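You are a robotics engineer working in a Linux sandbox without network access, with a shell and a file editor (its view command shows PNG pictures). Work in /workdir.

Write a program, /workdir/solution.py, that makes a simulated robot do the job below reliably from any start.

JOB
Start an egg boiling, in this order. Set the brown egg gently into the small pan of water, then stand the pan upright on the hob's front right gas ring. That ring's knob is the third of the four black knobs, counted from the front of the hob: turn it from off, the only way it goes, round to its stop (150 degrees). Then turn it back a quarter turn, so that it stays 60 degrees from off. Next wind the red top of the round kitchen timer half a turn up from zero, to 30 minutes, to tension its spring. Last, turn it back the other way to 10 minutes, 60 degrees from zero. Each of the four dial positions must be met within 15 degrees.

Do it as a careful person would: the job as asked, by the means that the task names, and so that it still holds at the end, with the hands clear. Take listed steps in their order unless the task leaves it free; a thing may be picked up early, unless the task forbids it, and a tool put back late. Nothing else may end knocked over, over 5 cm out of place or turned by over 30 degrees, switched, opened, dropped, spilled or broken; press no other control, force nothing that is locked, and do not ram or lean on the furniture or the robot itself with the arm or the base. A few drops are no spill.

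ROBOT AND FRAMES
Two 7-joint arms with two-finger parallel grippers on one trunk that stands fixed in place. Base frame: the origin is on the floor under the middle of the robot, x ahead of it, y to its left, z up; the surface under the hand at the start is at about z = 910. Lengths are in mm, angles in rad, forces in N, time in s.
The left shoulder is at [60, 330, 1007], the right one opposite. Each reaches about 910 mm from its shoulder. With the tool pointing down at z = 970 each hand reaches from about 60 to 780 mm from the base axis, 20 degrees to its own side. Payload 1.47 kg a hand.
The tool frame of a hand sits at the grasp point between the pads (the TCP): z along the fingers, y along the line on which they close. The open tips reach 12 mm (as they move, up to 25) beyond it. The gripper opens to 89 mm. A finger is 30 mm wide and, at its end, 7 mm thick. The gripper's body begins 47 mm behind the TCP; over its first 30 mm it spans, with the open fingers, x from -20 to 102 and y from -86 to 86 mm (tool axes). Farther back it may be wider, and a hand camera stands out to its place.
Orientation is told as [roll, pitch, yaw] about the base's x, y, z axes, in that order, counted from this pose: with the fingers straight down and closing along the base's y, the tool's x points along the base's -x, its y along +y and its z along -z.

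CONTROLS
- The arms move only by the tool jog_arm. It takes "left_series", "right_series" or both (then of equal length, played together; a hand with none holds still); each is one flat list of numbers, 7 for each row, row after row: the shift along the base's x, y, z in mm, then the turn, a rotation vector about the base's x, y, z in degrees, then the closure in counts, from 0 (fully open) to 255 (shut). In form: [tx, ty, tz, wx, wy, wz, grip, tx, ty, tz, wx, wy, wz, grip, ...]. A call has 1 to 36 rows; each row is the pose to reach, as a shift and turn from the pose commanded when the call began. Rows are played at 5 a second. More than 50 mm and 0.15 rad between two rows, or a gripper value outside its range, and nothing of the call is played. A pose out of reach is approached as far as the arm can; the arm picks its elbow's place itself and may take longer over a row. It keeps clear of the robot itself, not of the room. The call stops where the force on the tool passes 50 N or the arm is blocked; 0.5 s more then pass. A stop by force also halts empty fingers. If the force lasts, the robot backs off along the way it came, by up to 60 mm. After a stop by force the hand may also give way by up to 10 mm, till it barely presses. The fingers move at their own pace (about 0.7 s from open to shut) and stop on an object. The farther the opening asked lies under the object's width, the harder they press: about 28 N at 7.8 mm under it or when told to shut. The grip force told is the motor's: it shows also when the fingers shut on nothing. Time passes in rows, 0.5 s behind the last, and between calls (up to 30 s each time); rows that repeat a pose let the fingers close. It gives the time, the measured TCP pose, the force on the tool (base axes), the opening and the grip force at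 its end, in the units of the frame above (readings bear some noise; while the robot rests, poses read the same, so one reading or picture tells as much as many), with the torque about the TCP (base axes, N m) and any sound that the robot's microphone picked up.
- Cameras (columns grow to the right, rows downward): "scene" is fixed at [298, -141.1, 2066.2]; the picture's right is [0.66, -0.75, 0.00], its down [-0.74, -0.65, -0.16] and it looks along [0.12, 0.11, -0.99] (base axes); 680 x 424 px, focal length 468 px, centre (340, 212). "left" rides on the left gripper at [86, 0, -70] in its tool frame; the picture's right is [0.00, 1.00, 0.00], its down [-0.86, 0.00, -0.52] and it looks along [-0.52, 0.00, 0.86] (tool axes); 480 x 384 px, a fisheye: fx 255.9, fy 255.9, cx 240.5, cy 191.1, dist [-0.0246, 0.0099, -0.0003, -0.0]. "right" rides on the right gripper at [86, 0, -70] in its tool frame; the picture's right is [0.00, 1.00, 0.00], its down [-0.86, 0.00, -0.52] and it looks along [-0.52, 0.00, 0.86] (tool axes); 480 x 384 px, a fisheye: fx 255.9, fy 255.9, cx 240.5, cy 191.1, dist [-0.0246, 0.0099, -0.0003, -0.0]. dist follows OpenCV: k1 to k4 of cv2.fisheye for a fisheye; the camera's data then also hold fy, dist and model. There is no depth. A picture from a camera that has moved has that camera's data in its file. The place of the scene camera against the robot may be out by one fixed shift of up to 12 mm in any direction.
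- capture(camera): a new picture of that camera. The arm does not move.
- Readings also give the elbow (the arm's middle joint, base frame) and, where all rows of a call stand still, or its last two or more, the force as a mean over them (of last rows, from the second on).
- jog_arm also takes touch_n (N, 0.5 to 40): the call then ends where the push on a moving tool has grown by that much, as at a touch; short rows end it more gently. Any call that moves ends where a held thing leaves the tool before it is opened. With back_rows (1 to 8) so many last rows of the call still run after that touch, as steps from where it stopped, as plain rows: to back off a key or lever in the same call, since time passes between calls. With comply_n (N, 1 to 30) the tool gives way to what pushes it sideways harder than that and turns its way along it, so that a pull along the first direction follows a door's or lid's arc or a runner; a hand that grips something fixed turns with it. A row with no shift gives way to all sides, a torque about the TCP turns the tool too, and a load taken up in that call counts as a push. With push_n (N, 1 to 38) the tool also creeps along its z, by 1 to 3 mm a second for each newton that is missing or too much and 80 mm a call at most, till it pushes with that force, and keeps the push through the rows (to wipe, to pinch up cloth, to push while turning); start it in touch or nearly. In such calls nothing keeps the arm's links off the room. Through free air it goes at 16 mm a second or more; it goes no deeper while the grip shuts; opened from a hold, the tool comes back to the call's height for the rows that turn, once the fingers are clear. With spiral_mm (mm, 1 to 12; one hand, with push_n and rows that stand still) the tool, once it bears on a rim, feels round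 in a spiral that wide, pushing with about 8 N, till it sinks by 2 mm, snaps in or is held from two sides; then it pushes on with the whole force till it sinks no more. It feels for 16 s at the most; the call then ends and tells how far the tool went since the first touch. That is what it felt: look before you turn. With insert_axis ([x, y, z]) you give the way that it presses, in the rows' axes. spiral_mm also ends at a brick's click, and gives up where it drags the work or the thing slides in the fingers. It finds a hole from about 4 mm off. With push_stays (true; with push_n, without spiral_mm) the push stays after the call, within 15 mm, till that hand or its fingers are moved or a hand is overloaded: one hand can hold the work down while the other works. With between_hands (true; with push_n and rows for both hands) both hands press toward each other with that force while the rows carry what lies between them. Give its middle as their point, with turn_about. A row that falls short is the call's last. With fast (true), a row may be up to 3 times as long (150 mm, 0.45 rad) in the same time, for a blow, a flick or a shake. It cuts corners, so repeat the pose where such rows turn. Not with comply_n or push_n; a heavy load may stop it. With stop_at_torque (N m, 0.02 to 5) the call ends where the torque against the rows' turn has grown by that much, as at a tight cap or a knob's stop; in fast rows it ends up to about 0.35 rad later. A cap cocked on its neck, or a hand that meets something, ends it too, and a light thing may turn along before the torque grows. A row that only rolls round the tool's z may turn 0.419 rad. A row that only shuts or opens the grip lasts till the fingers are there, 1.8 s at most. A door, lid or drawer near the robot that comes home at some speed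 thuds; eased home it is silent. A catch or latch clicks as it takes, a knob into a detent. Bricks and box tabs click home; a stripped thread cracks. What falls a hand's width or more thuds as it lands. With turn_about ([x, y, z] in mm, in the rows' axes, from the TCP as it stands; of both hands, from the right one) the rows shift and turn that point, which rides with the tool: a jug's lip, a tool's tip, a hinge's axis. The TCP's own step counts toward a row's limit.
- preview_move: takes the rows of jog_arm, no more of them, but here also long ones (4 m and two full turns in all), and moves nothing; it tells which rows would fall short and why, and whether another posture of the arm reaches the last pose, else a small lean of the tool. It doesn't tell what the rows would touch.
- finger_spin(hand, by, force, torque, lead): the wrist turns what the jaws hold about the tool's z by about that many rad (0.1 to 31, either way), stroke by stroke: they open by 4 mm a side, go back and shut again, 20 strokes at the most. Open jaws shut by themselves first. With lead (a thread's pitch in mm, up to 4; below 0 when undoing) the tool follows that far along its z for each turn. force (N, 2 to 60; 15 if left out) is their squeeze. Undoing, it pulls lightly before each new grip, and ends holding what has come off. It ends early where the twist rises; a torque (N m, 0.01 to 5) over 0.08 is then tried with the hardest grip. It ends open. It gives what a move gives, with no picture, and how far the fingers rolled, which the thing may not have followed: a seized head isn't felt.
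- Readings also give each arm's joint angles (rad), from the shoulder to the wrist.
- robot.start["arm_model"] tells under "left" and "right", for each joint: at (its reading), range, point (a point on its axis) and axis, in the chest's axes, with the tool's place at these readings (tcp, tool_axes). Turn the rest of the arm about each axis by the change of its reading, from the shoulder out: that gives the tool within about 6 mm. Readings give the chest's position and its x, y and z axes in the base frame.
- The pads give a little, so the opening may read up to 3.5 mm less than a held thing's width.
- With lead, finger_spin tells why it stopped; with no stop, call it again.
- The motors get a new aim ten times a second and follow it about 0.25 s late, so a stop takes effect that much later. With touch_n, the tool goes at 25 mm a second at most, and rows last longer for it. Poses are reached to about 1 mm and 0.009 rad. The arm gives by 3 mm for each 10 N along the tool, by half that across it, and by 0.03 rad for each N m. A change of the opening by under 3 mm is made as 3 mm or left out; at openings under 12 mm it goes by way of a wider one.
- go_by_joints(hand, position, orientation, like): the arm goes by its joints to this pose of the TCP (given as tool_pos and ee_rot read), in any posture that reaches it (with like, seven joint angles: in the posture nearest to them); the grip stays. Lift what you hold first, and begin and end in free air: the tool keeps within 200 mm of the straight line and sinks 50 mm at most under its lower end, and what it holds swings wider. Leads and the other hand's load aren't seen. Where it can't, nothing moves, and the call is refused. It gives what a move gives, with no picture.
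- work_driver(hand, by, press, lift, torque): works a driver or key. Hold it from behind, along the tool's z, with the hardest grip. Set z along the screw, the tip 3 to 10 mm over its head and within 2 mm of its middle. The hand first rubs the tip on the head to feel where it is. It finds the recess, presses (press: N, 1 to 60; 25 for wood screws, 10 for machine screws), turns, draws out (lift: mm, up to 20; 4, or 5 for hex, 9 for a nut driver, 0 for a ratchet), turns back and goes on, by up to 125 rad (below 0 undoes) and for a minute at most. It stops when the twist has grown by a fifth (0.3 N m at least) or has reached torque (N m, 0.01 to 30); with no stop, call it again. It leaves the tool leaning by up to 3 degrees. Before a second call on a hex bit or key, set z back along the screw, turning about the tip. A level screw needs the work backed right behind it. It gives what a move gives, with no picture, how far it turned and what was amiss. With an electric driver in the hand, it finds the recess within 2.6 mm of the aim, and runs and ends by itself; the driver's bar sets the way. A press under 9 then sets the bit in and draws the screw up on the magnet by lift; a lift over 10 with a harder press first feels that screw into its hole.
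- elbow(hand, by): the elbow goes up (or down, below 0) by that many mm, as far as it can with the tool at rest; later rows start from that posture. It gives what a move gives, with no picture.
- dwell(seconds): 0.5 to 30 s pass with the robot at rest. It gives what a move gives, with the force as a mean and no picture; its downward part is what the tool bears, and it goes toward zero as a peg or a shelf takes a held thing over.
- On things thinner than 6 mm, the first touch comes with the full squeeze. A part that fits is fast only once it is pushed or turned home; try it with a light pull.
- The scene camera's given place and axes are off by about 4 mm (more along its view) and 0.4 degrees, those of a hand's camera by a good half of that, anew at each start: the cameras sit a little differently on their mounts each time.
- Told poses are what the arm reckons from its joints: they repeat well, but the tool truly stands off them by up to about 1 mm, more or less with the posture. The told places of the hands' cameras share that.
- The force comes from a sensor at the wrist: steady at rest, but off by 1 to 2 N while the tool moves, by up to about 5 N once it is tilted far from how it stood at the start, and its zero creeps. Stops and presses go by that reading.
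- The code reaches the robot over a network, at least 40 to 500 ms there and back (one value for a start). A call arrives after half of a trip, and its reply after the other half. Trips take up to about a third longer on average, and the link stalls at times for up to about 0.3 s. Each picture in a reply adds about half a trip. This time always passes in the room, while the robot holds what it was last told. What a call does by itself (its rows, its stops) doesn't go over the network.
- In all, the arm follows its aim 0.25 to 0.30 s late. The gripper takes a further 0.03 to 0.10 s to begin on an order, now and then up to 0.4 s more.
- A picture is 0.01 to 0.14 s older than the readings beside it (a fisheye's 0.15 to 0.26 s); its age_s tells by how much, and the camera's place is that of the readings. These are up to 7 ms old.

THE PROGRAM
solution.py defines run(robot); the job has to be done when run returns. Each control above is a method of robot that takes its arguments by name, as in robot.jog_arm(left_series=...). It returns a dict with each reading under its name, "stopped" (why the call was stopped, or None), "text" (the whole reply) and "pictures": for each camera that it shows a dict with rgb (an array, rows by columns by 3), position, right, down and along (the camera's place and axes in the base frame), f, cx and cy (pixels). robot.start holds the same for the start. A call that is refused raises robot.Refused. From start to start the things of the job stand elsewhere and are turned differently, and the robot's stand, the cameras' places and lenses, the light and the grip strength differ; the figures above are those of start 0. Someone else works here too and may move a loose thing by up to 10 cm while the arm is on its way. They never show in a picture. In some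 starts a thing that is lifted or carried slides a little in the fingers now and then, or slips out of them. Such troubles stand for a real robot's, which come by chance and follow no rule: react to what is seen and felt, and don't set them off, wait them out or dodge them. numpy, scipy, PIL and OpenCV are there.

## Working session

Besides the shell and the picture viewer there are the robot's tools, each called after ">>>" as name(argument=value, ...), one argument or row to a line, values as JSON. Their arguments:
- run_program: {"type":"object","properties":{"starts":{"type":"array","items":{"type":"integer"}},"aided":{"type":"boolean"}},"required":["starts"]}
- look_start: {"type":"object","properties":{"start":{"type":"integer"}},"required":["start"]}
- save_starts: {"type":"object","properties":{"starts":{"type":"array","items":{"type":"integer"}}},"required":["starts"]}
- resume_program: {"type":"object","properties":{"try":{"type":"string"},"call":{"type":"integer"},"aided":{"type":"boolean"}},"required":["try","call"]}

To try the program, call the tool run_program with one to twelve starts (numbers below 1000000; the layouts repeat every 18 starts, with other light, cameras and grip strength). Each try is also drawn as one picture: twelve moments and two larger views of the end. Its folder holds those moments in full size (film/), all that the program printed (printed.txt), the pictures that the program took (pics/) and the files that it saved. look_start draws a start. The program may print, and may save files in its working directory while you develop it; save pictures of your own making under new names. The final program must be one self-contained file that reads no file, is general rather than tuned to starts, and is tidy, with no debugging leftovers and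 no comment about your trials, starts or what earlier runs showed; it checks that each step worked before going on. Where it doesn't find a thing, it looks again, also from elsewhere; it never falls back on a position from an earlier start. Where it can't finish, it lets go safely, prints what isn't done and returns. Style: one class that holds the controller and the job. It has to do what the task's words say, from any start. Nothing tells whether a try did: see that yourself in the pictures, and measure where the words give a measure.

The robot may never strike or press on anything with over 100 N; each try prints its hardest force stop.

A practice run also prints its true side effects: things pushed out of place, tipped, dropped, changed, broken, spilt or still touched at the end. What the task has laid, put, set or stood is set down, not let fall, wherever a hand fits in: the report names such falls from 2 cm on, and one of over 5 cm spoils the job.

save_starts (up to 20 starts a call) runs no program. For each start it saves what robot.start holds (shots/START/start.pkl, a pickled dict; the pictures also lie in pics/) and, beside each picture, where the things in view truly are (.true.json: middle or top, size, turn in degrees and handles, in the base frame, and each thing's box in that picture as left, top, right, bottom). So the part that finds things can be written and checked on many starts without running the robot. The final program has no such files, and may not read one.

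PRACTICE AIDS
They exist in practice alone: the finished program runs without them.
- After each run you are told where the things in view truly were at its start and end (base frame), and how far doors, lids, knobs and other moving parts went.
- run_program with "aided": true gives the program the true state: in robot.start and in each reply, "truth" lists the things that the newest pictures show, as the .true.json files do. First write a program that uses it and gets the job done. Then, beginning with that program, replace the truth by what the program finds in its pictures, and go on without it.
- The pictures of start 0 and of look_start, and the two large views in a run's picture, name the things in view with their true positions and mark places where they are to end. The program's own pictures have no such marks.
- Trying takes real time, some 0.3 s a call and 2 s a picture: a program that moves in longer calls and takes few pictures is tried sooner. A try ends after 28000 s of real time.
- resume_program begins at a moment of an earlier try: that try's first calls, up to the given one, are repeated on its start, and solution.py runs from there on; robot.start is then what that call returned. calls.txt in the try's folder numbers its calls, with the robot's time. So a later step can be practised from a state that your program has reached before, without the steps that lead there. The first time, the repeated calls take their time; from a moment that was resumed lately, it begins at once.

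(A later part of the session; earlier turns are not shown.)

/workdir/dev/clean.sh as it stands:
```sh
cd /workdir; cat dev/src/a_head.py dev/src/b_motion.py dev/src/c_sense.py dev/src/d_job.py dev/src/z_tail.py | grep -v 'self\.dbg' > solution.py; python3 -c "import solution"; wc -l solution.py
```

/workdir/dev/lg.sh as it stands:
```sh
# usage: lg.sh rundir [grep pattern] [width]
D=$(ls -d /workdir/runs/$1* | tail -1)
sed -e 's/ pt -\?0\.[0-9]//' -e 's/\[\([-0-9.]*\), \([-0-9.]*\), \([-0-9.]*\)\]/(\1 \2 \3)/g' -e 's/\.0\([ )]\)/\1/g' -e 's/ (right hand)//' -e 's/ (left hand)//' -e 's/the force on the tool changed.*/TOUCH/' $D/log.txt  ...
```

```bash
cd /workdir; ls runs | tail -8; sh dev/lg.sh 034_start60 '.' 200 | sed -n 1,140p | cut -c1-200 | grep -vE 'capture' | head -130
```

```text
033_start14
033_start22
033_start23
034_start54
034_start55
034_start57
034_start60
034_start62
 1.9 l go<travel<survey_hob n5 p (339.6 190.9 1199.8) y 0 F (-0.1 -0.2 0) M (0.03 -0.01 0.01) w 88.8/89 gf 0 {'fast': False} 
 LOOK 1 survey_hob
 SEE find_knobs [[456.0, 64.0], [526.0, 64.0], [596.0, 64.0], [666.0, 64.0]] dbg 0.57
 SEE find_burner [526.5, 229.5] dbg 0.42
 6.2 l go<travel<park n13 p (329.9 519.5 1170.4) y 60.1 F (-0.1 0 0.3) M (0 -0.01 0.01) w 88.8/89 gf 0 {'fast': False} 
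 8 r go<travel<survey_counter n4 p (339.6 -149.6 1219.5) y -0.1 F (0.1 0.3 0.1) M (-0.04 0.02 0.01) w 88.8/89 gf 0 {'fast': False} 
 LOOK 2 survey_counter<egg_into_pan
 SEE find_bystanders [[419.5, -368.7, 14.0, 950.0], [415.8, -262.9, 14.0, 950.0], [795.0, -83.0, 50.0, 1210.0], [795.0, -83.0, 85.0, 924.0]] dbg None
 SEE find_timer [366.3, -94.6] dbg None
 SEE find_pan [[677.2, -261.2], -176.0] dbg 0.74
 SEE find_egg [[420.0, -274.5], 122.9] dbg [[23.3, 27.9], 0.03, 0.21]
 12.1 r go<travel<look_into_pan n10 p (489 -208.7 1155.7) y -86.7 pt 14.9 F (-0.2 0.1 0) M (-0.04 -0.02 -0.01) w 88.8/89 gf 0 {'fast': True} 
 15.1 r go<travel<look_into_pan n10 p (637.8 -265 1090) y -173.6 pt 30.2 F (-0.1 -0.1 0.3) M (0.04 0.05 0.01) w 88.8/89 gf 0 {'fast': True} 
 LOOK 3 look_into_pan<egg_into_pan
 SEE find_pan [[677.3, -264.3], -176.0] dbg 0.91
 SEE find_egg None dbg None
 SEE egg_grasp [-30.0, 66.3] dbg None
 20.4 r go<travel<pick_egg n16 p (419.4 -274.8 1047.2) y -30.1 F (-0.1 0.2 0) M (-0.03 -0.01 0) w 65.9/66 gf 0 {'fast': True} 
 LOOK 4 pick_egg<egg_into_pan
 SEE find_egg [[420.2, -274.6], 121.3] dbg [[22.5, 27.3], 0.03, 0.22]
 SEE find_timer [365.9, -94.6] dbg None
 SEE egg_grasp [-30.0, 66.6] dbg None
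 SEE egg_grasp [-30.0, 66.6] dbg None
 22.4 r go<pick_egg<egg_into_pan n2 p (420.3 -274.4 1035.9) y -30.2 F (0.4 -0.1 0) M (0.01 0.07 0) w 65.9/67 gf 0 {'fast': False} 
 27.2 r feel_down<pick_egg<egg_into_pan n19 p (420.2 -274.2 941.2) y -30.2 F (0.3 0.2 0.1) M (-0.03 0.04 0) w 65.9/67 gf 0 {'touch_n': 4} 
 LOOK 5 pick_egg<egg_into_pan
 SEE find_egg [[419.8, -273.1], 127.3] dbg [[22.4, 24.3], 0.01, 0.2]
 29.6 r hold<fingers<pick_egg n3 p (420.4 -274.1 941.5) y -30.2 F (0.2 0.5 0.2) M (-0.03 0.02 0.01) w 44.1/41 gf 19 
 31.1 r go<carry<carry_egg n3 p (420.2 -274.1 949.3) y -30.2 F (0.2 0.4 -0.5) M (-0.07 0.03 0) w 44.1/41 gf 19 {'fast': False} 
 34.2 r go<carry<carry_low n11 p (420 -274.8 1058.1) y -30.2 F (-0.2 0.3 -0.7) M (-0.04 -0.04 0) w 44.1/41 gf 19 {'fast': False} 
 38.5 r carry_low<carry_egg<egg_into_pan n16 p (677.6 -263.7 1034.7) y -44.9 F (0.3 -0.2 -0.5) M (0.02 0.05 0.01) w 44.1/41 gf 19 
 LOOK 6 find_pan_past_egg<carry_egg<egg_into_pan
 SEE find_pan [[675.7, -262.7], -176.0] dbg 0.89
 43.4 r feel_down<carry_egg<egg_into_pan n14 p (677.4 -263.7 965.1) y -44.9 F (0.3 0.1 -0.4) M (-0.01 0.06 0) w 44.1/41 gf 19 {'touch_n': 4} 
 46.2 r feel_down<set_down<let_go n11 p (677.5 -264.1 946.9) y -44.9 F (-0.1 -0.1 0.6) M (0.01 0 0) w 44.1/41 gf 18 {'touch_n': 2} stopped in row 10: TOUCH
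 47.6 r feel_down<set_down<let_go n4 p (677.5 -264.1 946.9) y -44.9 F (0.2 0.2 0.2) M (-0.02 0.02 -0.01) w 44.1/41 gf 19 {'touch_n': 2} stopped in row 2: TOUCH
 49.4 r hold<fingers<let_go n3 p (677.5 -264.1 946.9) y -44.9 F (-0.1 0 0.2) M (0 -0.01 0) w 56.5/56 gf 0 
 51.9 r go<rise<let_go n8 p (677.6 -264 1047.7) y -44.9 F (-0.3 0.1 0) M (-0.02 -0.03 -0.01) w 56.5/56 gf 0 {'fast': False} 
 54.4 r go<travel<look_into_pan n8 p (480.2 -264 1057.9) y -44.8 F (0.2 0.7 0.1) M (-0.1 0.04 0) w 88.8/89 gf 0 {'fast': False} 
 58.4 r go<travel<look_into_pan n15 p (479.3 -267.2 1089.6) y -173.6 pt 30 F (0.1 -0.2 -0.3) M (0.05 0.04 0.02) w 88.8/89 gf 0 {'fast': True} 
 60.7 r go<travel<look_into_pan n7 p (636.3 -267.5 1090.3) y -173.9 pt 30.2 F (-0.1 0.6 -0.3) M (-0.06 0.02 -0.05) w 88.8/89 gf 0 {'fast': False} 
 LOOK 7 look_into_pan<egg_into_pan
 SEE find_pan [[677.8, -263.8], -176.0] dbg 0.92
 SEE find_egg [[680.6, -266.3], 109.1] dbg [[20.7, 27.0], 0.03, 0.26]
 64.7 r go<travel<survey_counter n10 p (488.1 -208.3 1155.6) y -86.9 pt 15.1 F (-0.1 -0.1 -0.4) M (0.03 0 -0.01) w 88.8/89 gf 0 {'fast': True} 
 67.7 r go<travel<survey_counter n10 p (340.4 -149.9 1219.8) y -0.1 F (0 0.3 0) M (-0.04 0 0) w 88.8/89 gf 0 {'fast': True} 
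 LOOK 8 survey_counter<pan_onto_ring
 SEE find_bystanders [[418.3, -368.7, 14.0, 950.0], [792.0, -83.0, 50.0, 1210.0], [792.0, -83.0, 85.0, 924.0]] dbg None
 SEE find_timer [366.0, -95.0] dbg None
 71.4 r go<travel<over_handle n10 p (457.2 -210.6 1135.3) y -88.2 pt 14.9 F (-0.1 0 -0.2) M (0.01 -0.01 0.01) w 52.1/52 gf 0 {'fast': True} 
 74.3 r go<travel<over_handle n10 p (573.8 -270.4 1049.3) y -175.7 pt 29.9 F (-0.3 -0.1 -0.1) M (0.03 0 0.02) w 52.1/52 gf 0 {'fast': True} 
 LOOK 9 over_handle<pick_pan<pan_onto_ring
 SEE find_pan [[677.5, -263.7], -177.0] dbg 0.89
 76.7 r go<over_handle<pick_pan n2 p (573.7 -269.7 1040) y -177.4 pt 29.9 F (0.1 0.3 0.3) M (-0.02 0.08 -0.02) w 52.1/52 gf 0 {'fast': False} 
 80 r feel_down<pick_pan<pan_onto_ring n12 p (573.8 -269.8 980.4) y -177.3 pt 29.9 F (-0.3 0.2 -0.3) M (-0.01 -0.01 -0.01) w 52.1/52 gf 0 {'touch_n': 4} 
 LOOK 10 pick_pan<pan_onto_ring
 SEE find_pan [[677.4, -263.6], -177.0] dbg 0.84
 83.8 r feel_down<set_down<pick_pan n9 p (574.1 -269.8 962.4) y -177.3 pt 29.8 F (-0.8 -0.4 1.5) M (0.04 0.11 0.04) w 52.1/52 gf 0 {'touch_n': 2.5} stopped in row 9: TOUCH
 85.2 r feel_down<set_down<pick_pan n2 p (574.3 -269.6 962.1) y -177.3 pt 29.7 F (0.6 0 1.2) M (0.02 0.14 0.02) w 52.1/52 gf 0 {'touch_n': 2.5} stopped in row 2: TOUCH
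 87.2 r hold<fingers<pick_pan n3 p (573.4 -269.7 962.1) y -177.3 pt 29.6 F (-1.1 -0.9 0.7) M (-0.08 0.31 -0.11) w 24.4/0 gf 24 
 89.9 r go<carry<carry_pan n5 p (573.8 -269.4 975.7) y -177.4 pt 30.1 F (-0.1 0.1 -7.3) M (-0.02 0.64 0) w 24.4/0 gf 24 {'fast': False} 
 LOOK 11 pan_in_hand<carry_pan<pan_onto_ring
 SEE find_held_pan [675.7, -263.7, 997.6, -175.4] dbg 0.7
 93.4 r carry_low<carry_pan<pan_onto_ring n9 p (498.6 -154.4 981.6) y -177.3 pt 30.7 F (2.7 -1 1.1) M (0.03 -0.13 -0.12) w 24.8/0 gf 24 
 LOOK 12 pan_in_hand<carry_pan<pan_onto_ring
 SEE find_held_pan [602.5, -151.5, 985.0, -178.3] dbg 0.86
 95.8 r feel_down<set_down<let_go n11 p (497.5 -154.8 982) y -177.3 pt 30.4 F (-0.3 -0.3 -4) M (0 0.18 -0.02) w 24.8/0 gf 24 {'touch_n': 4} stopped in row 3: TOUCH
 98.2 r hold<fingers<let_go n3 p (497.7 -154.9 982.5) y -177.3 pt 30.3 F (-0.4 0.1 -0.4) M (0.02 -0.03 0) w 51.7/52 gf 0 
 100.6 r go<rise<let_go n7 p (497.6 -154.8 1067) y -177.4 pt 30.4 F (0.2 0 -0.1) M (0.03 0.08 0) w 51.7/52 gf 0 {'fast': False} 
 102.4 r go<travel<look_into_pan n4 p (564.4 -161.8 1089.4) y -161.4 pt 29.6 F (0.3 0 -0.4) M (0.04 0.06 0.01) w 88.4/89 gf 0 {'fast': False} 
 LOOK 13 look_into_pan<pan_onto_ring
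 SEE find_pan [[602.5, -151.5], -178.0] dbg 0.87
 SEE find_egg [[578.9, -148.8], 141.0] dbg [[21.6, 28.0], 0.02, 0.26]
 108 r go<travel<survey_counter n18 p (340.5 -150.1 1219.5) y 0 F (0.2 0 -0.3) M (0.02 0.03 0.01) w 88.4/89 gf 0 {'fast': True} 
 LOOK 14 survey_counter<pan_onto_ring
 SEE find_bystanders [[418.5, -368.2, 14.0, 950.0], [798.0, -83.0, 50.0, 1210.0], [798.0, -83.0, 85.0, 924.0]] dbg None
 SEE find_timer [366.1, -94.7] dbg None
 111.9 r go<travel<over_handle n11 p (418.7 -152.6 1135.5) y -89 pt 15.1 F (0.1 0.2 0.2) M (-0.05 0.02 0.01) w 51.7/52 gf 0 {'fast': True} 
 115 r go<travel<over_handle n11 p (498.7 -155.7 1049.7) y -178.1 pt 29.8 F (-0.3 0.2 0.1) M (0 0.03 0) w 51.7/52 gf 0 {'fast': True} 
 LOOK 15 over_handle<pick_pan<pan_onto_ring
 SEE find_pan [[603.2, -151.5], -178.0] dbg 0.88
 117.4 r go<over_handle<pick_pan n2 p (499.5 -154.9 1040.4) y -178 pt 29.8 F (0.1 0 0.2) M (0.03 0.06 0.01) w 51.7/52 gf 0 {'fast': False} 
 121 r feel_down<pick_pan<pan_onto_ring n13 p (499.7 -154.3 979.3) y -178 pt 29.8 F (-0.4 0.3 -0.1) M (0 0.01 0) w 51.7/52 gf 0 {'touch_n': 4} 
 LOOK 16 pick_pan<pan_onto_ring
 SEE find_pan [[602.1, -151.4], -178.0] dbg 0.85
 125 r feel_down<set_down<pick_pan n9 p (500.5 -154.8 961.4) y -178 pt 29.6 F (1.3 -0.1 0.7) M (0.02 0.21 0.02) w 51.7/52 gf 0 {'touch_n': 2.5} stopped in row 9: TOUCH
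 126.5 r feel_down<set_down<pick_pan n2 p (499.8 -154.3 960.6) y -178 pt 29.5 F (1.1 0 1.5) M (0.01 0.21 0.01) w 51.7/52 gf 0 {'touch_n': 2.5} stopped in row 2: TOUCH
 128.5 r hold<fingers<pick_pan n3 p (499.3 -154.6 961.2) y -177.8 pt 29.6 F (-0.1 0 1) M (-0.08 0.16 -0.08) w 24.4/0 gf 24 
 131.9 r go<carry<carry_pan n5 p (499.3 -154.5 974.3) y -178 pt 29.8 F (-0.2 0.2 -7.2) M (-0.03 0.66 -0.01) w 24.4/0 gf 24 {'fast': False} 
 LOOK 17 pan_in_hand<carry_pan<pan_onto_ring
 SEE find_held_pan [600.2, -150.9, 997.1, -178.0] dbg 0.75
 134.4 r carry_low<carry_pan<pan_onto_ring n4 p (477.3 -115.2 975.9) y -177.5 pt 30.1 F (0.2 -0.2 -7.6) M (0.01 0.66 0.01) w 24.4/0 gf 24 
 LOOK 18 pan_in_hand<carry_pan<pan_onto_ring
 SEE find_held_pan [579.2, -110.7, 998.7, -176.5] dbg 0.7
 136.6 r go<carry<carry_low n2 p (477.5 -114.7 984.4) y -177.5 pt 30.1 F (-0.1 0 -7.8) M (-0.03 0.61 0) w 24.4/0 gf 24 {'fast': False} 
 138.5 r carry_low<carry_pan<pan_onto_ring n5 p (468.3 -61.7 1029.6) y -171.6 pt 30.1 F (0.2 0.3 -6.9) M (-0.1 0.68 -0.01) w 24.4/0 gf 24 
 LOOK 19 pan_in_hand<carry_pan<pan_onto_ring
 SEE find_held_pan [568.2, -46.5, 1052.4, -171.6] dbg 0.7
 143.1 r carry_low<carry_pan<pan_onto_ring n14 p (441.3 169.3 1028.3) y -145.1 pt 29.9 F (-0.1 0.3 -7.5) M (-0.35 0.52 0) w 24.4/0 gf 24 
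 LOOK 20 pan_in_hand<carry_pan<pan_onto_ring
 SEE find_held_pan [522.6, 230.8, 1043.6, -142.1] dbg 0.63
 145.2 r go<carry<carry_pan n2 p (445.5 167.3 1028.1) y -145.2 pt 29.9 F (0.2 0.4 -7.3) M (-0.38 0.58 0) w 24.4/0 gf 24 {'fast': False} 
 148.8 r feel_down<set_down<let_go n12 p (445.6 168.4 1003.3) y -145.1 pt 30.4 F (-0.3 -0.1 -5.2) M (-0.23 0.45 0.05) w 24.4/0 gf 24 {'touch_n': 4} stopped in row 12: TOUCH
 150.3 r feel_down<set_down<let_go n2 p (444.8 167.9 1003.1) y -145.2 pt 30.7 F (-0.4 0.1 -4.1) M (-0.26 0.39 0.02) w 24.4/0 gf 24 {'touch_n': 4} stopped in row 2: TOUCH
 152.2 r hold<fingers<let_go n3 p (445.7 168.7 1003.9) y -145.2 pt 29.9 F (-0.7 0.5 1.2) M (-0.09 0.09 -0.06) w 52.1/52 gf 0 
 154.7 r go<rise<let_go n7 p (445.6 168.8 1088.1) y -145.2 pt 30.1 F (0 0 -0.1) M (0.01 0.06 0) w 52.1/52 gf 0 {'fast': False} 
 LOOK 21 pan_onto_ring
 SEE find_pan [[531.3, 227.6], -145.2] dbg 0.79
 SEE find_egg [[506.1, 211.6], 175.8] dbg [[21.5, 27.4], 0.03, 0.18]
 160.2 r go<travel<pan_onto_ring n13 p (380.5 -170.9 1098.7) y -145.2 pt 30.1 F (0 0.2 0.3) M (-0.01 0.07 0) w 52.1/52 gf 0 {'fast': False} 
 164.3 r go<travel<survey_counter n16 p (339.1 -149.8 1221) y 0.2 F (0.5 -0.1 -0.3) M (0.02 0.09 0) w 88.8/89 gf 0 {'fast': True} 
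 LOOK 22 survey_counter<search_timer<study_timer
 SEE find_bystanders [[417.0, -367.1, 14.0, 950.0], [795.0, -83.0, 50.0, 1210.0], [795.0, -83.0, 85.0, 924.0]] dbg None
 SEE find_timer [366.3, -94.7] dbg None
 167.8 r go<travel<view_scale n9 p (352.2 -117.5 1003.4) y -31.9 pt -14.6 F (0.1 0.5 -0.1) M (-0.06 0.02 -0.02) w 88.8/89 gf 0 {'fast': False} 
 LOOK 23 view_scale<find_marks<read_scale
 SEE find_timer [364.7, -94.1] dbg None
 SEE find_index 180.9 dbg 0.7
 SEE find_numerals 1.03 dbg (10.3 0.91 18)
 SEE read_scale [180.9, -0.13] dbg (10.3 0.91 18)
 173.3 r go<travel<sight_timer n19 p (365.7 -94.7 1014.3) y -202.1 F (0.4 0.5 -0.1) M (-0.08 0.05 0) w 80.0/80 gf 0 {'fast': True} 
 LOOK 24 sight_timer<centre_over_timer<study_timer
 SEE find_timer [368.0, -96.8] dbg None
 178.6 r go<travel<sight_timer n19 p (366.2 -94.9 1013.8) y -31.9 F (0.3 0.1 -0.3) M (-0.02 0.05 0) w 80.0/80 gf 0 {'fast': True} 
 LOOK 25 sight_timer<centre_over_timer<study_timer
 SEE find_timer [365.7, -95.0] dbg None
 182.4 r go<travel<park n11 p (300.1 -330.3 1169.5) y -44.9 F (0.1 0.4 -0.1) M (-0.06 0.03 0) w 80.0/80 gf 0 {'fast': False} 
 187 l go<travel<grip_knob n18 p (466 63.9 1057.9) y 25 F (0.1 0 -0.2) M (-0.01 0.02 0.01) w 52.1/52 gf 0 {'fast': False} 
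 189.1 l go<travel<grip_knob n6 p (596.1 64.5 1048.1) y 25 F (0 0.1 -0.3) M (-0.01 0 0.01) w 52.1/52 gf 0 {'fast': False} 
 190.4 l go<travel<grip_knob n2 p (596.4 63.6 1030.6) y 25 F (-0.1 0.1 0) M (-0.03 0 0.01) w 52.1/52 gf 0 {'fast': False} 
```

```bash
cd /workdir; sh dev/clean.sh; diff solution.py dev/clean_v3.py && echo same; sed -n 1,420p solution.py
```

```text
1218 solution.py
same
"""Start an egg boiling: egg into the pan, pan onto the gas ring, gas knob, kitchen timer.

Lengths are in mm in the base frame and angles in degrees. Things are found in the hands'
pictures, looked at again just before they are touched, and every step is checked afterwards.
"""
from itertools import product

import cv2
import numpy as np
from scipy import ndimage
from scipy.spatial.transform import Rotation

COUNTER = 910.0
EGG_Z, EGG_LONG, EGG_SHORT = COUNTER + 20.5, 28.5, 21.5     # middle and half axes
EGG_GRIP_Z = COUNTER + 31                                   # keeps the finger tips off the counter
RIM_Z, RIM_R, PAN_HEIGHT = COUNTER + 71, 67.5, 71.0
HANDLE_GRIP_R, HANDLE_LEAN = 104.0, 30.0
SUPPORT_Z = COUNTER + 43                                    # top of the hob's pan supports
KNOB_Z, KNOB_R, KNOB_PITCH = COUNTER + 31, 16.0, 70.0
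KNOB_SHAPE = ((14, COUNTER + 30), (16.5, COUNTER + 8))      # radius and height of top and foot
BURNER_SHAPE = ((24, COUNTER + 30), (34.5, COUNTER + 8))
HOB_EDGE, COUNTER_EDGE = 190.0, 200.0                       # from the ring: to its right, to its front
RING_FROM_KNOBS = np.array([-35.0, 168.0])                  # from the middle of the row of knobs
KNOB_STOP, KNOB_SET = 150.0, 60.0
TIMER_TOP, TIMER_R, TIMER_GRIP_Z = COUNTER + 62, 31.0, COUNTER + 67
TIMER_WOUND, TIMER_SET, TIMER_RUN_DOWN = 180.0, 60.0, 0.1   # the last in degrees a second
ROLL_FOOT_R = 85.0
CUPBOARD_Z, CUPBOARD_FROM_RING = COUNTER + 438, 95.0        # the lower front edge of its pelmet
TRAVEL_Z = COUNTER + 138                                    # over all small things, under the cupboard
COUNTER_GAP = {"egg": 8.0, "pan": 14.0}                     # between what is carried and the counter
TOP_GAP, SIDE_GAP = 22.0, 18.0                              # between it and other things
OPEN = 88.9
CAMERA_FROM_TOOL = (-86, 0, 70)                             # with the fingers down, at yaw 0

SHOULDER = {"left": np.array([60.0, 330.0]), "right": np.array([60.0, -330.0])}
YAWS = {"left": range(25, 281, 5), "right": range(-280, -24, 5)}   # what the wrists manage everywhere
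PARKED = {"left": ((330, 520, 1170), 60), "right": ((300, -330, 1170), -45)}
COUNTER_VIEWS = [((340, -150, 1220), 0, 0), ((440, -240, 1150), -165, 30), ((330, -300, 1200), -25, 0),
                 ((440, -60, 1150), -145, 30), ((290, -30, 1230), -5, 0)]
HOB_VIEWS = [((340, 190, 1200), 0), ((330, 290, 1200), 10), ((390, 110, 1150), 0)]


def heading(angle):
    return np.array([np.cos(np.radians(angle)), np.sin(np.radians(angle))])


def bearing(vector):
    return float(np.degrees(np.arctan2(vector[1], vector[0])))


def wrap(angle, period=360.0):
    return (angle + period / 2) % period - period / 2


def apart(a, b):
    return float(np.linalg.norm(np.subtract(a[:2], b[:2])))


def eased(count):
    """Shares of a way, in a row more than count, that start and end softly."""
    t = np.linspace(0, 1, min(int(np.ceil(count)), 35) + 2)[1:]
    return t * t * (3 - 2 * t)


def attitude(yaw, pitch=0.0, roll=0.0):
    return Rotation.from_euler("xyz", [roll, pitch, yaw], degrees=True)


class EggBoiler:
    """The controller and the job."""

    def __init__(self, robot):
        self.robot = robot
        self.state = robot.start
        self.opening = {"left": OPEN, "right": OPEN}
        self.egg = self.egg_axis = None
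        self.pan = self.handle = None
        self.pan_base = COUNTER
        self.timer = self.knob = self.ring = None
        self.bystanders = []
        self.held, self.tare = None, 0.0
        self.egg_cracked = False
        self.timer_hand, self.mark, self.sight_error = "right", None, None

    # ------------------------------------------------------------------ moving

    def pose(self, hand):
        """Position, yaw and pitch of a tool; the yaw counts on through the wrist's range."""
        _, pitch, yaw = np.degrees(self.state[hand + "_ee_rot"])
        lowest = -340 if hand == "right" else -20
        return np.array(self.state[hand + "_tool_pos"], float), (yaw - lowest) % 360 + lowest, pitch

    def width(self, hand):
        return self.state[hand + "_gripper_width"]

    def load(self, hand):
        """The downward force that the tool bears."""
        return -self.state[hand + "_wrist_force"][2]

    def series(self, hand, rows):
        closure = float(np.clip(255 * (1 - self.opening[hand] / OPEN), 0, 255))
        return {hand + "_series": [float(v) for row in rows for v in (*row, closure)]}

    def play(self, hand, rows, **options):
        """Plays rows of shift and turn; tells whether they ran to their end."""
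        self.state = self.robot.jog_arm(**self.series(hand, rows), **options)
        return not self.state["stopped"]

    def rows_through(self, hand, poses):
        """The rows that lead through these poses of x, y, z, yaw and pitch."""
        start, yaw, pitch = self.pose(hand)
        back = attitude(yaw, pitch, np.degrees(self.state[hand + "_ee_rot"][0])).inv()
        return [[*(pose[:3] - start), *(attitude(*pose[3:]) * back).as_rotvec(degrees=True)] for pose in poses]

    def rows_to(self, hand, place, yaw, pitch, shares):
        start = np.hstack(self.pose(hand))
        return self.rows_through(hand, start + np.outer(shares, (*place, yaw, pitch) - start))

    def reaches(self, hand, place, yaw, pitch=0.0):
        rows = self.rows_to(hand, place, yaw, pitch, np.linspace(0, 1, 5)[1:])
        return "fall short" not in self.robot.preview_move(**self.series(hand, rows))["text"]

    def go(self, hand, place, yaw=None, pitch=None, pace=1.0):
        """Moves through free air with a soft start and end; tells whether the tool arrived."""
        _, yaw0, pitch0 = self.pose(hand)
        yaw, pitch = yaw0 if yaw is None else yaw, pitch0 if pitch is None else pitch
        while True:
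            start, yaw0, pitch0 = self.pose(hand)
            turn = np.hypot(yaw - yaw0, pitch - pitch0)
            count = max(np.linalg.norm(place - start) / 30, turn / (5.2 if self.held else 10)) / pace
            share = 1 / np.ceil(max(count / 34, turn / 175, 1))
            rows = self.rows_to(hand, place, yaw, pitch, share * eased(count * share))
            if not self.play(hand, rows, fast=bool(1.5 * turn * share / len(rows) > 8.2)):
                return False
            if np.linalg.norm(self.pose(hand)[0] - (start + share * (place - start))) > 8:
                return False
            if share == 1:
                return abs(self.pose(hand)[1] - yaw) < 4

    def must_go(self, hand, place, yaw=None, pitch=None, pace=1.0):
        if not self.go(hand, place, yaw, pitch, pace):
            raise RuntimeError(f"the {hand} hand can't get to {np.round(place)}")

    def rise(self, hand, z, pace=1.0):
        """Lifts the tool straight up to z, or as far as the wall cupboard allows."""
        place, yaw, pitch = self.pose(hand)
        while z > TRAVEL_Z and self.room((*place[:2], z), yaw, OPEN, [], pitch) < 15:
            z = max(z - 5, TRAVEL_Z)
        return place[2] > z - 3 or self.go(hand, (*place[:2], z), pace=pace)

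    def travel(self, hand, place, yaw, pitch=0.0):
        """Takes an empty hand to a pose: straight, over the top of things, or round by the front."""
        def room_at(pose):
            return self.room(pose[:3], pose[3], max(self.opening[hand], self.width(hand)), posts, pose[4])

        def room_along(route):
            return min(room_at(pose) for a, b in zip(route, route[1:]) for pose in np.linspace(a, b, 14))

        posts = self.posts()
        ends = np.array([np.hstack(self.pose(hand)), [*place, yaw, pitch]])
        over = ends.copy()
        over[:, 2] = np.maximum(over[:, 2], TRAVEL_Z)
        front = over.copy()
        front[:, 0] = np.clip(front[:, 0] - 130, 330, 480)
        front[:, 2] = np.maximum(front[:, 2], TRAVEL_Z + 10)
        routes = [ends, [ends[0], *over, ends[1]], [ends[0], over[0], *front, over[1], ends[1]]]
        enough = min(22, room_at(ends[0]) - 2, room_at(ends[1]) - 2)
        for route in sorted(routes, key=lambda r: -min(room_along(r), enough))[:2]:
            if all(np.abs(pose - last).max() < 1.5 or self.go(hand, pose[:3], *pose[3:])
                   for last, pose in zip(route, route[1:])):
                return
            self.go(hand, over[0, :3], *over[0, 3:], pace=0.6)
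        raise RuntimeError(f"the {hand} hand can't get to {np.round(place)}")

    def feel_down(self, hand, z, touch=3.0, step=4.0):
        """Lowers the tool to z or to a touch; tells whether it touched."""
        while True:
            drop = self.pose(hand)[0][2] - z
            part = min(drop, 36 * step)
            count = max(1, int(np.ceil(part / step)))
            if not self.play(hand, [[0, 0, -part * k / count, 0, 0, 0] for k in range(1, count + 1)],
                             touch_n=touch):
                return True
            if part == drop:
                return False

    def set_down(self, hand, z, touch):
        """Lowers what the hand holds, to z at most, till two touches in a row tell that it rests."""
        for _ in range(8):
            before = self.pose(hand)[0][2]
            if not self.feel_down(hand, z, touch, step=2.5) or before - self.pose(hand)[0][2] < 2.5:
                break

    def fingers(self, hand, opening):
        self.opening[hand] = float(np.clip(opening, 0, OPEN))
        self.hold(hand, 3)

    def hold(self, hand, count, **options):
        return self.play(hand, [[0] * 6] * count, **options)

    def twist(self, hand, angle, step, **options):
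        """Turns the tool about the upright, clockwise from above for a positive angle."""
        count = int(np.clip(np.ceil(abs(angle) / step), 1, 36))
        return self.play(hand, [[0, 0, 0, 0, 0, -angle * k / count] for k in range(1, count + 1)], **options)

    def park(self, hand):
        self.travel(hand, *PARKED[hand])

    # ------------------------------------------------------------------ room for the hand

    def handle_posts(self, handle=None):
        """The pan's handle as a row of posts: x, y, radius and top."""
        way = heading(self.handle if handle is None else handle)
        return [(*(self.pan + r * way), 13, self.pan_base + 83 + (r - 160) / 4) for r in range(88, 210, 15)]

    def posts(self, *left_out):
        """What stands about, as upright posts, but for the things named."""
        things = {"egg": self.egg is not None and [(*self.egg, EGG_LONG, EGG_Z + EGG_SHORT)],
                  "timer": self.timer is not None and [(*self.timer, TIMER_R, TIMER_TOP)],
                  "pan": self.pan is not None and [(*self.pan, RIM_R + 4, self.pan_base + PAN_HEIGHT)],
                  "handle": self.pan is not None and self.handle_posts()}
        return [p for name, found in things.items() if found and name not in left_out for p in found] \
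            + self.bystanders

    @staticmethod
    def hand_outline(opening):
        """Points on the outside of the fingers, the palm and the camera, in the tool's frame."""
        half = opening / 2
        tip = np.sqrt(55 ** 2 - (half - 9) ** 2) - 30
        side = [(half, tip), (half + 8, tip), (half + 13, tip - 35), (half + 27, tip - 46), (half + 42, tip - 58)]
        points = [(x, s * y, z) for y, z in side for x in (-15, 0, 15) for s in (-1, 1)]
        points += [(x, y, -47) for x in (-20, 20) for y in np.linspace(-half - 42, half + 42, 9)]
        points += [(x, y, -47) for x in (45, 65, 85, 105) for y in (-30, 0, 30)]
        points += [(*(r * heading(a)), z) for a in range(0, 360, 30) for r, z in ((45, -77), (50, -180), (60, -285))]
        return np.array(points)

    def room(self, place, yaw, opening, posts, pitch=0.0):
        """The least gap between the hand at this pose and the posts or the wall cupboard."""
        points = place + attitude(yaw, pitch).apply(self.hand_outline(opening) * [-1, 1, -1])
        posts = np.reshape(posts, (-1, 4))
        beside = np.linalg.norm(points[:, None, :2] - posts[:, :2], axis=2) - posts[:, 2]
        cupboard = np.inf if self.ring is None else self.ring[0] + CUPBOARD_FROM_RING
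        return float(min(np.maximum(beside, points[:, None, 2] - posts[:, 3]).min(initial=np.inf),
                         np.maximum(cupboard - points[:, 0], CUPBOARD_Z - points[:, 2]).min()))

    def low_way(self, start, end, load):
        """Poses on a straight way of x, y and yaw, each as low as the right hand and its load can go.

        The load is a disc: its distance ahead of the tool, its radius and its depth under the tool.
        """
        ahead, radius, depth = load
        pitch, way = self.pose("right")[2], np.linspace(start, end, 41)
        hob = (self.ring[0], self.ring[1] - HOB_EDGE + 1e4, 1e4, SUPPORT_Z + 3)
        posts = np.array([hob, *self.posts(*(("pan", "handle") if self.held == "pan" else ("egg",)))])
        hand = attitude(0, pitch).apply(self.hand_outline(self.width("right")) * [-1, 1, -1])
        discs = np.vstack([np.column_stack([hand, np.zeros(len(hand))]), (-ahead, 0, -depth, radius)])
        spots = (way[:, :2] @ (1, 1j))[:, None] + np.outer(np.exp(1j * np.radians(way[:, 2])), discs[:, :2] @ (1, 1j))
        over = abs(spots[..., None] - posts[:, :2] @ (1, 1j)) < discs[:, 3:] + posts[:, 2] + SIDE_GAP
        needed = np.where(over, posts[:, 3] - discs[:, 2:3] + TOP_GAP, COUNTER + depth + COUNTER_GAP[self.held])
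        along = np.linspace(0, apart(start, end) + abs(end[2] - start[2]), len(way))
        z = (needed.max(axis=(1, 2)).clip(None, TRAVEL_Z + 10) - 0.8 * abs(along[:, None] - along)).max(axis=1)
        return np.column_stack([way[:, :2], z, way[:, 2], np.full(len(way), pitch)])

    # ------------------------------------------------------------------ pictures

    @staticmethod
    def project(picture, points):
        """The pixels at which a hand's fisheye camera shows these points."""
        seen = np.asarray(points, float) - picture["position"]
        x, y, z = (seen @ np.asarray(picture[axis]) for axis in ("right", "down", "along"))
        off_axis = np.hypot(x, y) + 1e-9
        t = np.arctan2(off_axis, z)
        scale = t * np.polyval([*picture["dist"][::-1], 1], t * t) / off_axis
        return np.stack([picture["cx"] + picture["f"] * x * scale, picture["cy"] + picture["fy"] * y * scale], -1)

    @staticmethod
    def rays(picture, pixels):
        """The unit directions in which these pixels look."""
        x, y = ((pixels - (picture["cx"], picture["cy"])) / (picture["f"], picture["fy"])).T
        t = bent = np.hypot(x, y) + 1e-9
        for _ in range(6):
            t = bent / np.polyval([*picture["dist"][::-1], 1], t * t)
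        axes = np.array([picture["right"], picture["down"], picture["along"]])
        return np.stack([x * np.sin(t) / bent, y * np.sin(t) / bent, np.cos(t)], -1) @ axes

    @staticmethod
    def at_height(picture, rays, z):
        return picture["position"] + rays * (z - picture["position"][2]) / np.minimum(rays[..., 2:], -1e-3)

    def sample(self, picture, image, points):
        """The image's values at a 2-D array of points; NaN outside it."""
        pixels = self.project(picture, points).astype(np.float32)
        return cv2.remap(image, pixels[..., 0], pixels[..., 1], cv2.INTER_LINEAR, borderValue=[np.nan] * 4)

    def top_view(self, picture, image, middle, half, z, cell):
        """The image as seen from straight above at height z, and the place of each of its cells."""
        steps = np.arange(-half, half + cell / 2, cell)
        grid = np.stack(np.meshgrid(middle[0] + steps, middle[1] + steps, [z], indexing="ij"), -1)[:, :, 0]
        return self.sample(picture, image, grid), grid[..., :2]

    def lightness(self, picture):
        """Log of the brightness; NaN on the palm, on a held egg and in the lens's black corners."""
        light = np.log(cv2.GaussianBlur(picture["rgb"].astype(np.float32).mean(axis=2), (0, 0), 0.6) + 15)
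        rows, columns = np.indices(light.shape)
        down, aside = (rows - picture["cy"]) / picture["fy"], abs(columns - picture["cx"]) / picture["f"]
        light[(down > 0.56) | (np.hypot(down, aside) > 1.02)] = np.nan
        if self.held == "egg":
            light[(down > 0.05) & (aside < 0.2 + 0.7 * down)] = np.nan
        return light

    @staticmethod
    def redness(picture, blur=0.8):
        rgb = cv2.GaussianBlur(picture["rgb"].astype(np.float32), (0, 0), blur) + 35
        return np.log(rgb[..., 0] / rgb[..., 1])

    @staticmethod
    def disc_scores(view, radius, side=None):
        """For each cell, how well it is the middle of a light disc (up to 1) or a dark one (down to -1).

        With a side, only the part of the edge that faces that way counts.
        """
        slopes = [np.nan_to_num(cv2.Sobel(view, cv2.CV_32F, dx, dy) / 8) for dx, dy in ((0, 1), (1, 0))]
        steep = np.hypot(*slopes) + 0.1
        span = np.arange(-int(radius) - 3, int(radius) + 4)
        offsets = np.meshgrid(span, span, indexing="ij")
        distance = np.hypot(*offsets) + 1e-9
        ring = np.exp(-0.5 * (distance - radius) ** 2)
        if side is not None:
            ring *= offsets[0] * side[0] + offsets[1] * side[1] > -0.25 * distance * np.hypot(*side)
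        return sum(cv2.filter2D(slope / steep, -1, (-ring * offset / distance / ring.sum()).astype(np.float32),
                                borderType=cv2.BORDER_CONSTANT) for slope, offset in zip(slopes, offsets))

    @staticmethod
    def peaks(scores, grid, count, spacing):
        """The places and values of the best scores that lie apart."""
        scores, found = scores.copy(), []
        for _ in range(count):
            best = np.unravel_index(np.argmax(scores), scores.shape)
            found.append((grid[best], float(scores[best])))
            scores[np.linalg.norm(grid - grid[best], axis=2) < spacing] = -np.inf
        return found

    def blobs(self, picture, image, level, z):
        """The patches of an image that lie over a level, as ellipses seen at height z.

        Each has its place, its half axes square to the line of sight, the level direction of its
        long axis, how far its outline strays from the ellipse, and the image's step across it.
        """
        mask = cv2.morphologyEx((image > level).astype(np.uint8), cv2.MORPH_OPEN, np.ones((3, 3), np.uint8))
        steps = cv2.morphologyEx(image, cv2.MORPH_GRADIENT, np.ones((5, 5), np.uint8))
        for outline in cv2.findContours(mask, cv2.RETR_EXTERNAL, cv2.CHAIN_APPROX_NONE)[0]:
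            if not 20 <= len(outline) <= 700:
                continue
            rays = self.rays(picture, outline[:, 0].astype(float))
            sight = rays.mean(axis=0) / np.linalg.norm(rays.mean(axis=0))
            if sight[2] > -0.3 or (rays @ sight).min() < 0.7:
                continue
            depth = (z - picture["position"][2]) / sight[2]
            across = np.cross(sight, (1, 0, 0))
            plane = np.array([across, np.cross(sight, across)]) / np.linalg.norm(across)
            flat = rays @ plane.T / (rays @ sight)[:, None] * depth
            m = cv2.moments(flat.astype(np.float32))
            if m["m00"] < 100:
                continue
            middle = np.array([m["m10"], m["m01"]]) / m["m00"]
            spread, turn = np.linalg.eigh(np.array([[m["mu20"], m["mu11"]], [m["mu11"], m["mu02"]]]) / m["m00"])
            axes = 2 * np.sqrt(np.maximum(spread, 1e-6))
            stray = np.std(np.linalg.norm((flat - middle) @ turn / axes, axis=1))
            long_way = turn[:, 1] @ plane
            yield {"place": self.at_height(picture, depth * sight + middle @ plane, z)[:2],
                   "axes": axes + 0.5 * depth / picture["f"], "stray": stray, "rays": rays,
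                   "colour": picture["rgb"][tuple(outline[:, 0].mean(axis=0).astype(int)[::-1])].astype(float),
                   "step": np.percentile(steps[outline[:, 0, 1], outline[:, 0, 0]], 35),
                   "direction": bearing(long_way - sight * long_way[2] / sight[2])}

    # ------------------------------------------------------------------ finding things

    @staticmethod
    def in_reach(place, near=None, within=140):
        if near is not None:
            return apart(place, near) < within
        return 220 < place[0] < 800 and -560 < place[1] < 200

    def brown_blobs(self, picture, z):
        red = self.redness(picture)
        red[cv2.dilate(red, np.ones((5, 5), np.uint8)) > 0.68] = 0.1
        for level in np.arange(0.12, 0.46, 0.02):
            yield from (blob for blob in self.blobs(picture, red, level, z) if blob["step"] > 0.05)

    def find_egg(self, picture, near=None, within=140, z=EGG_Z):
        """The egg's place and the direction of its long axis, or None."""
        fits = []
        for blob in self.brown_blobs(picture, z):
            short, long = blob["axes"]
            misfit = abs(short - EGG_SHORT) / 3 + max(long - EGG_LONG, 0, EGG_SHORT - long) / 3 + blob["stray"] / 0.06
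            if misfit < 3.2 and self.in_reach(blob["place"], near, within):
                fits.append((misfit - 10 * blob["step"], blob))
        if not fits:
            return None
        blob = min(fits, key=lambda fit: fit[0])[1]
        return blob["place"], blob["direction"]

    def find_timer(self, picture, near=None):
        """The middle of the timer's red top, or None."""
        red = self.redness(picture)
        best = (0.45, None)
        for level in (0.45, 0.58):
            for blob in self.blobs(picture, red, level, TIMER_TOP - 8):
                if not (24 < blob["axes"][1] < 40 and self.in_reach(blob["place"], near)):
                    continue
                edge = self.at_height(picture, blob["rays"], TIMER_TOP - 9)[:, :2]
                middle = blob["place"]
                for slack in (8, 6, 4, 3, 3, 2, 2, 2):
                    distance = np.linalg.norm(edge - middle, axis=1)
                    outward, gap = (edge - middle) / distance[:, None], distance - TIMER_R
                    weight = 1 / (1 + (gap / slack) ** 2)
                    middle = middle + np.linalg.lstsq(outward * weight[:, None], gap * weight, rcond=None)[0]
                if np.mean(abs(gap) < 4) > best[0]:
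                    best = (np.mean(abs(gap) < 4), middle)
        return best[1]
```

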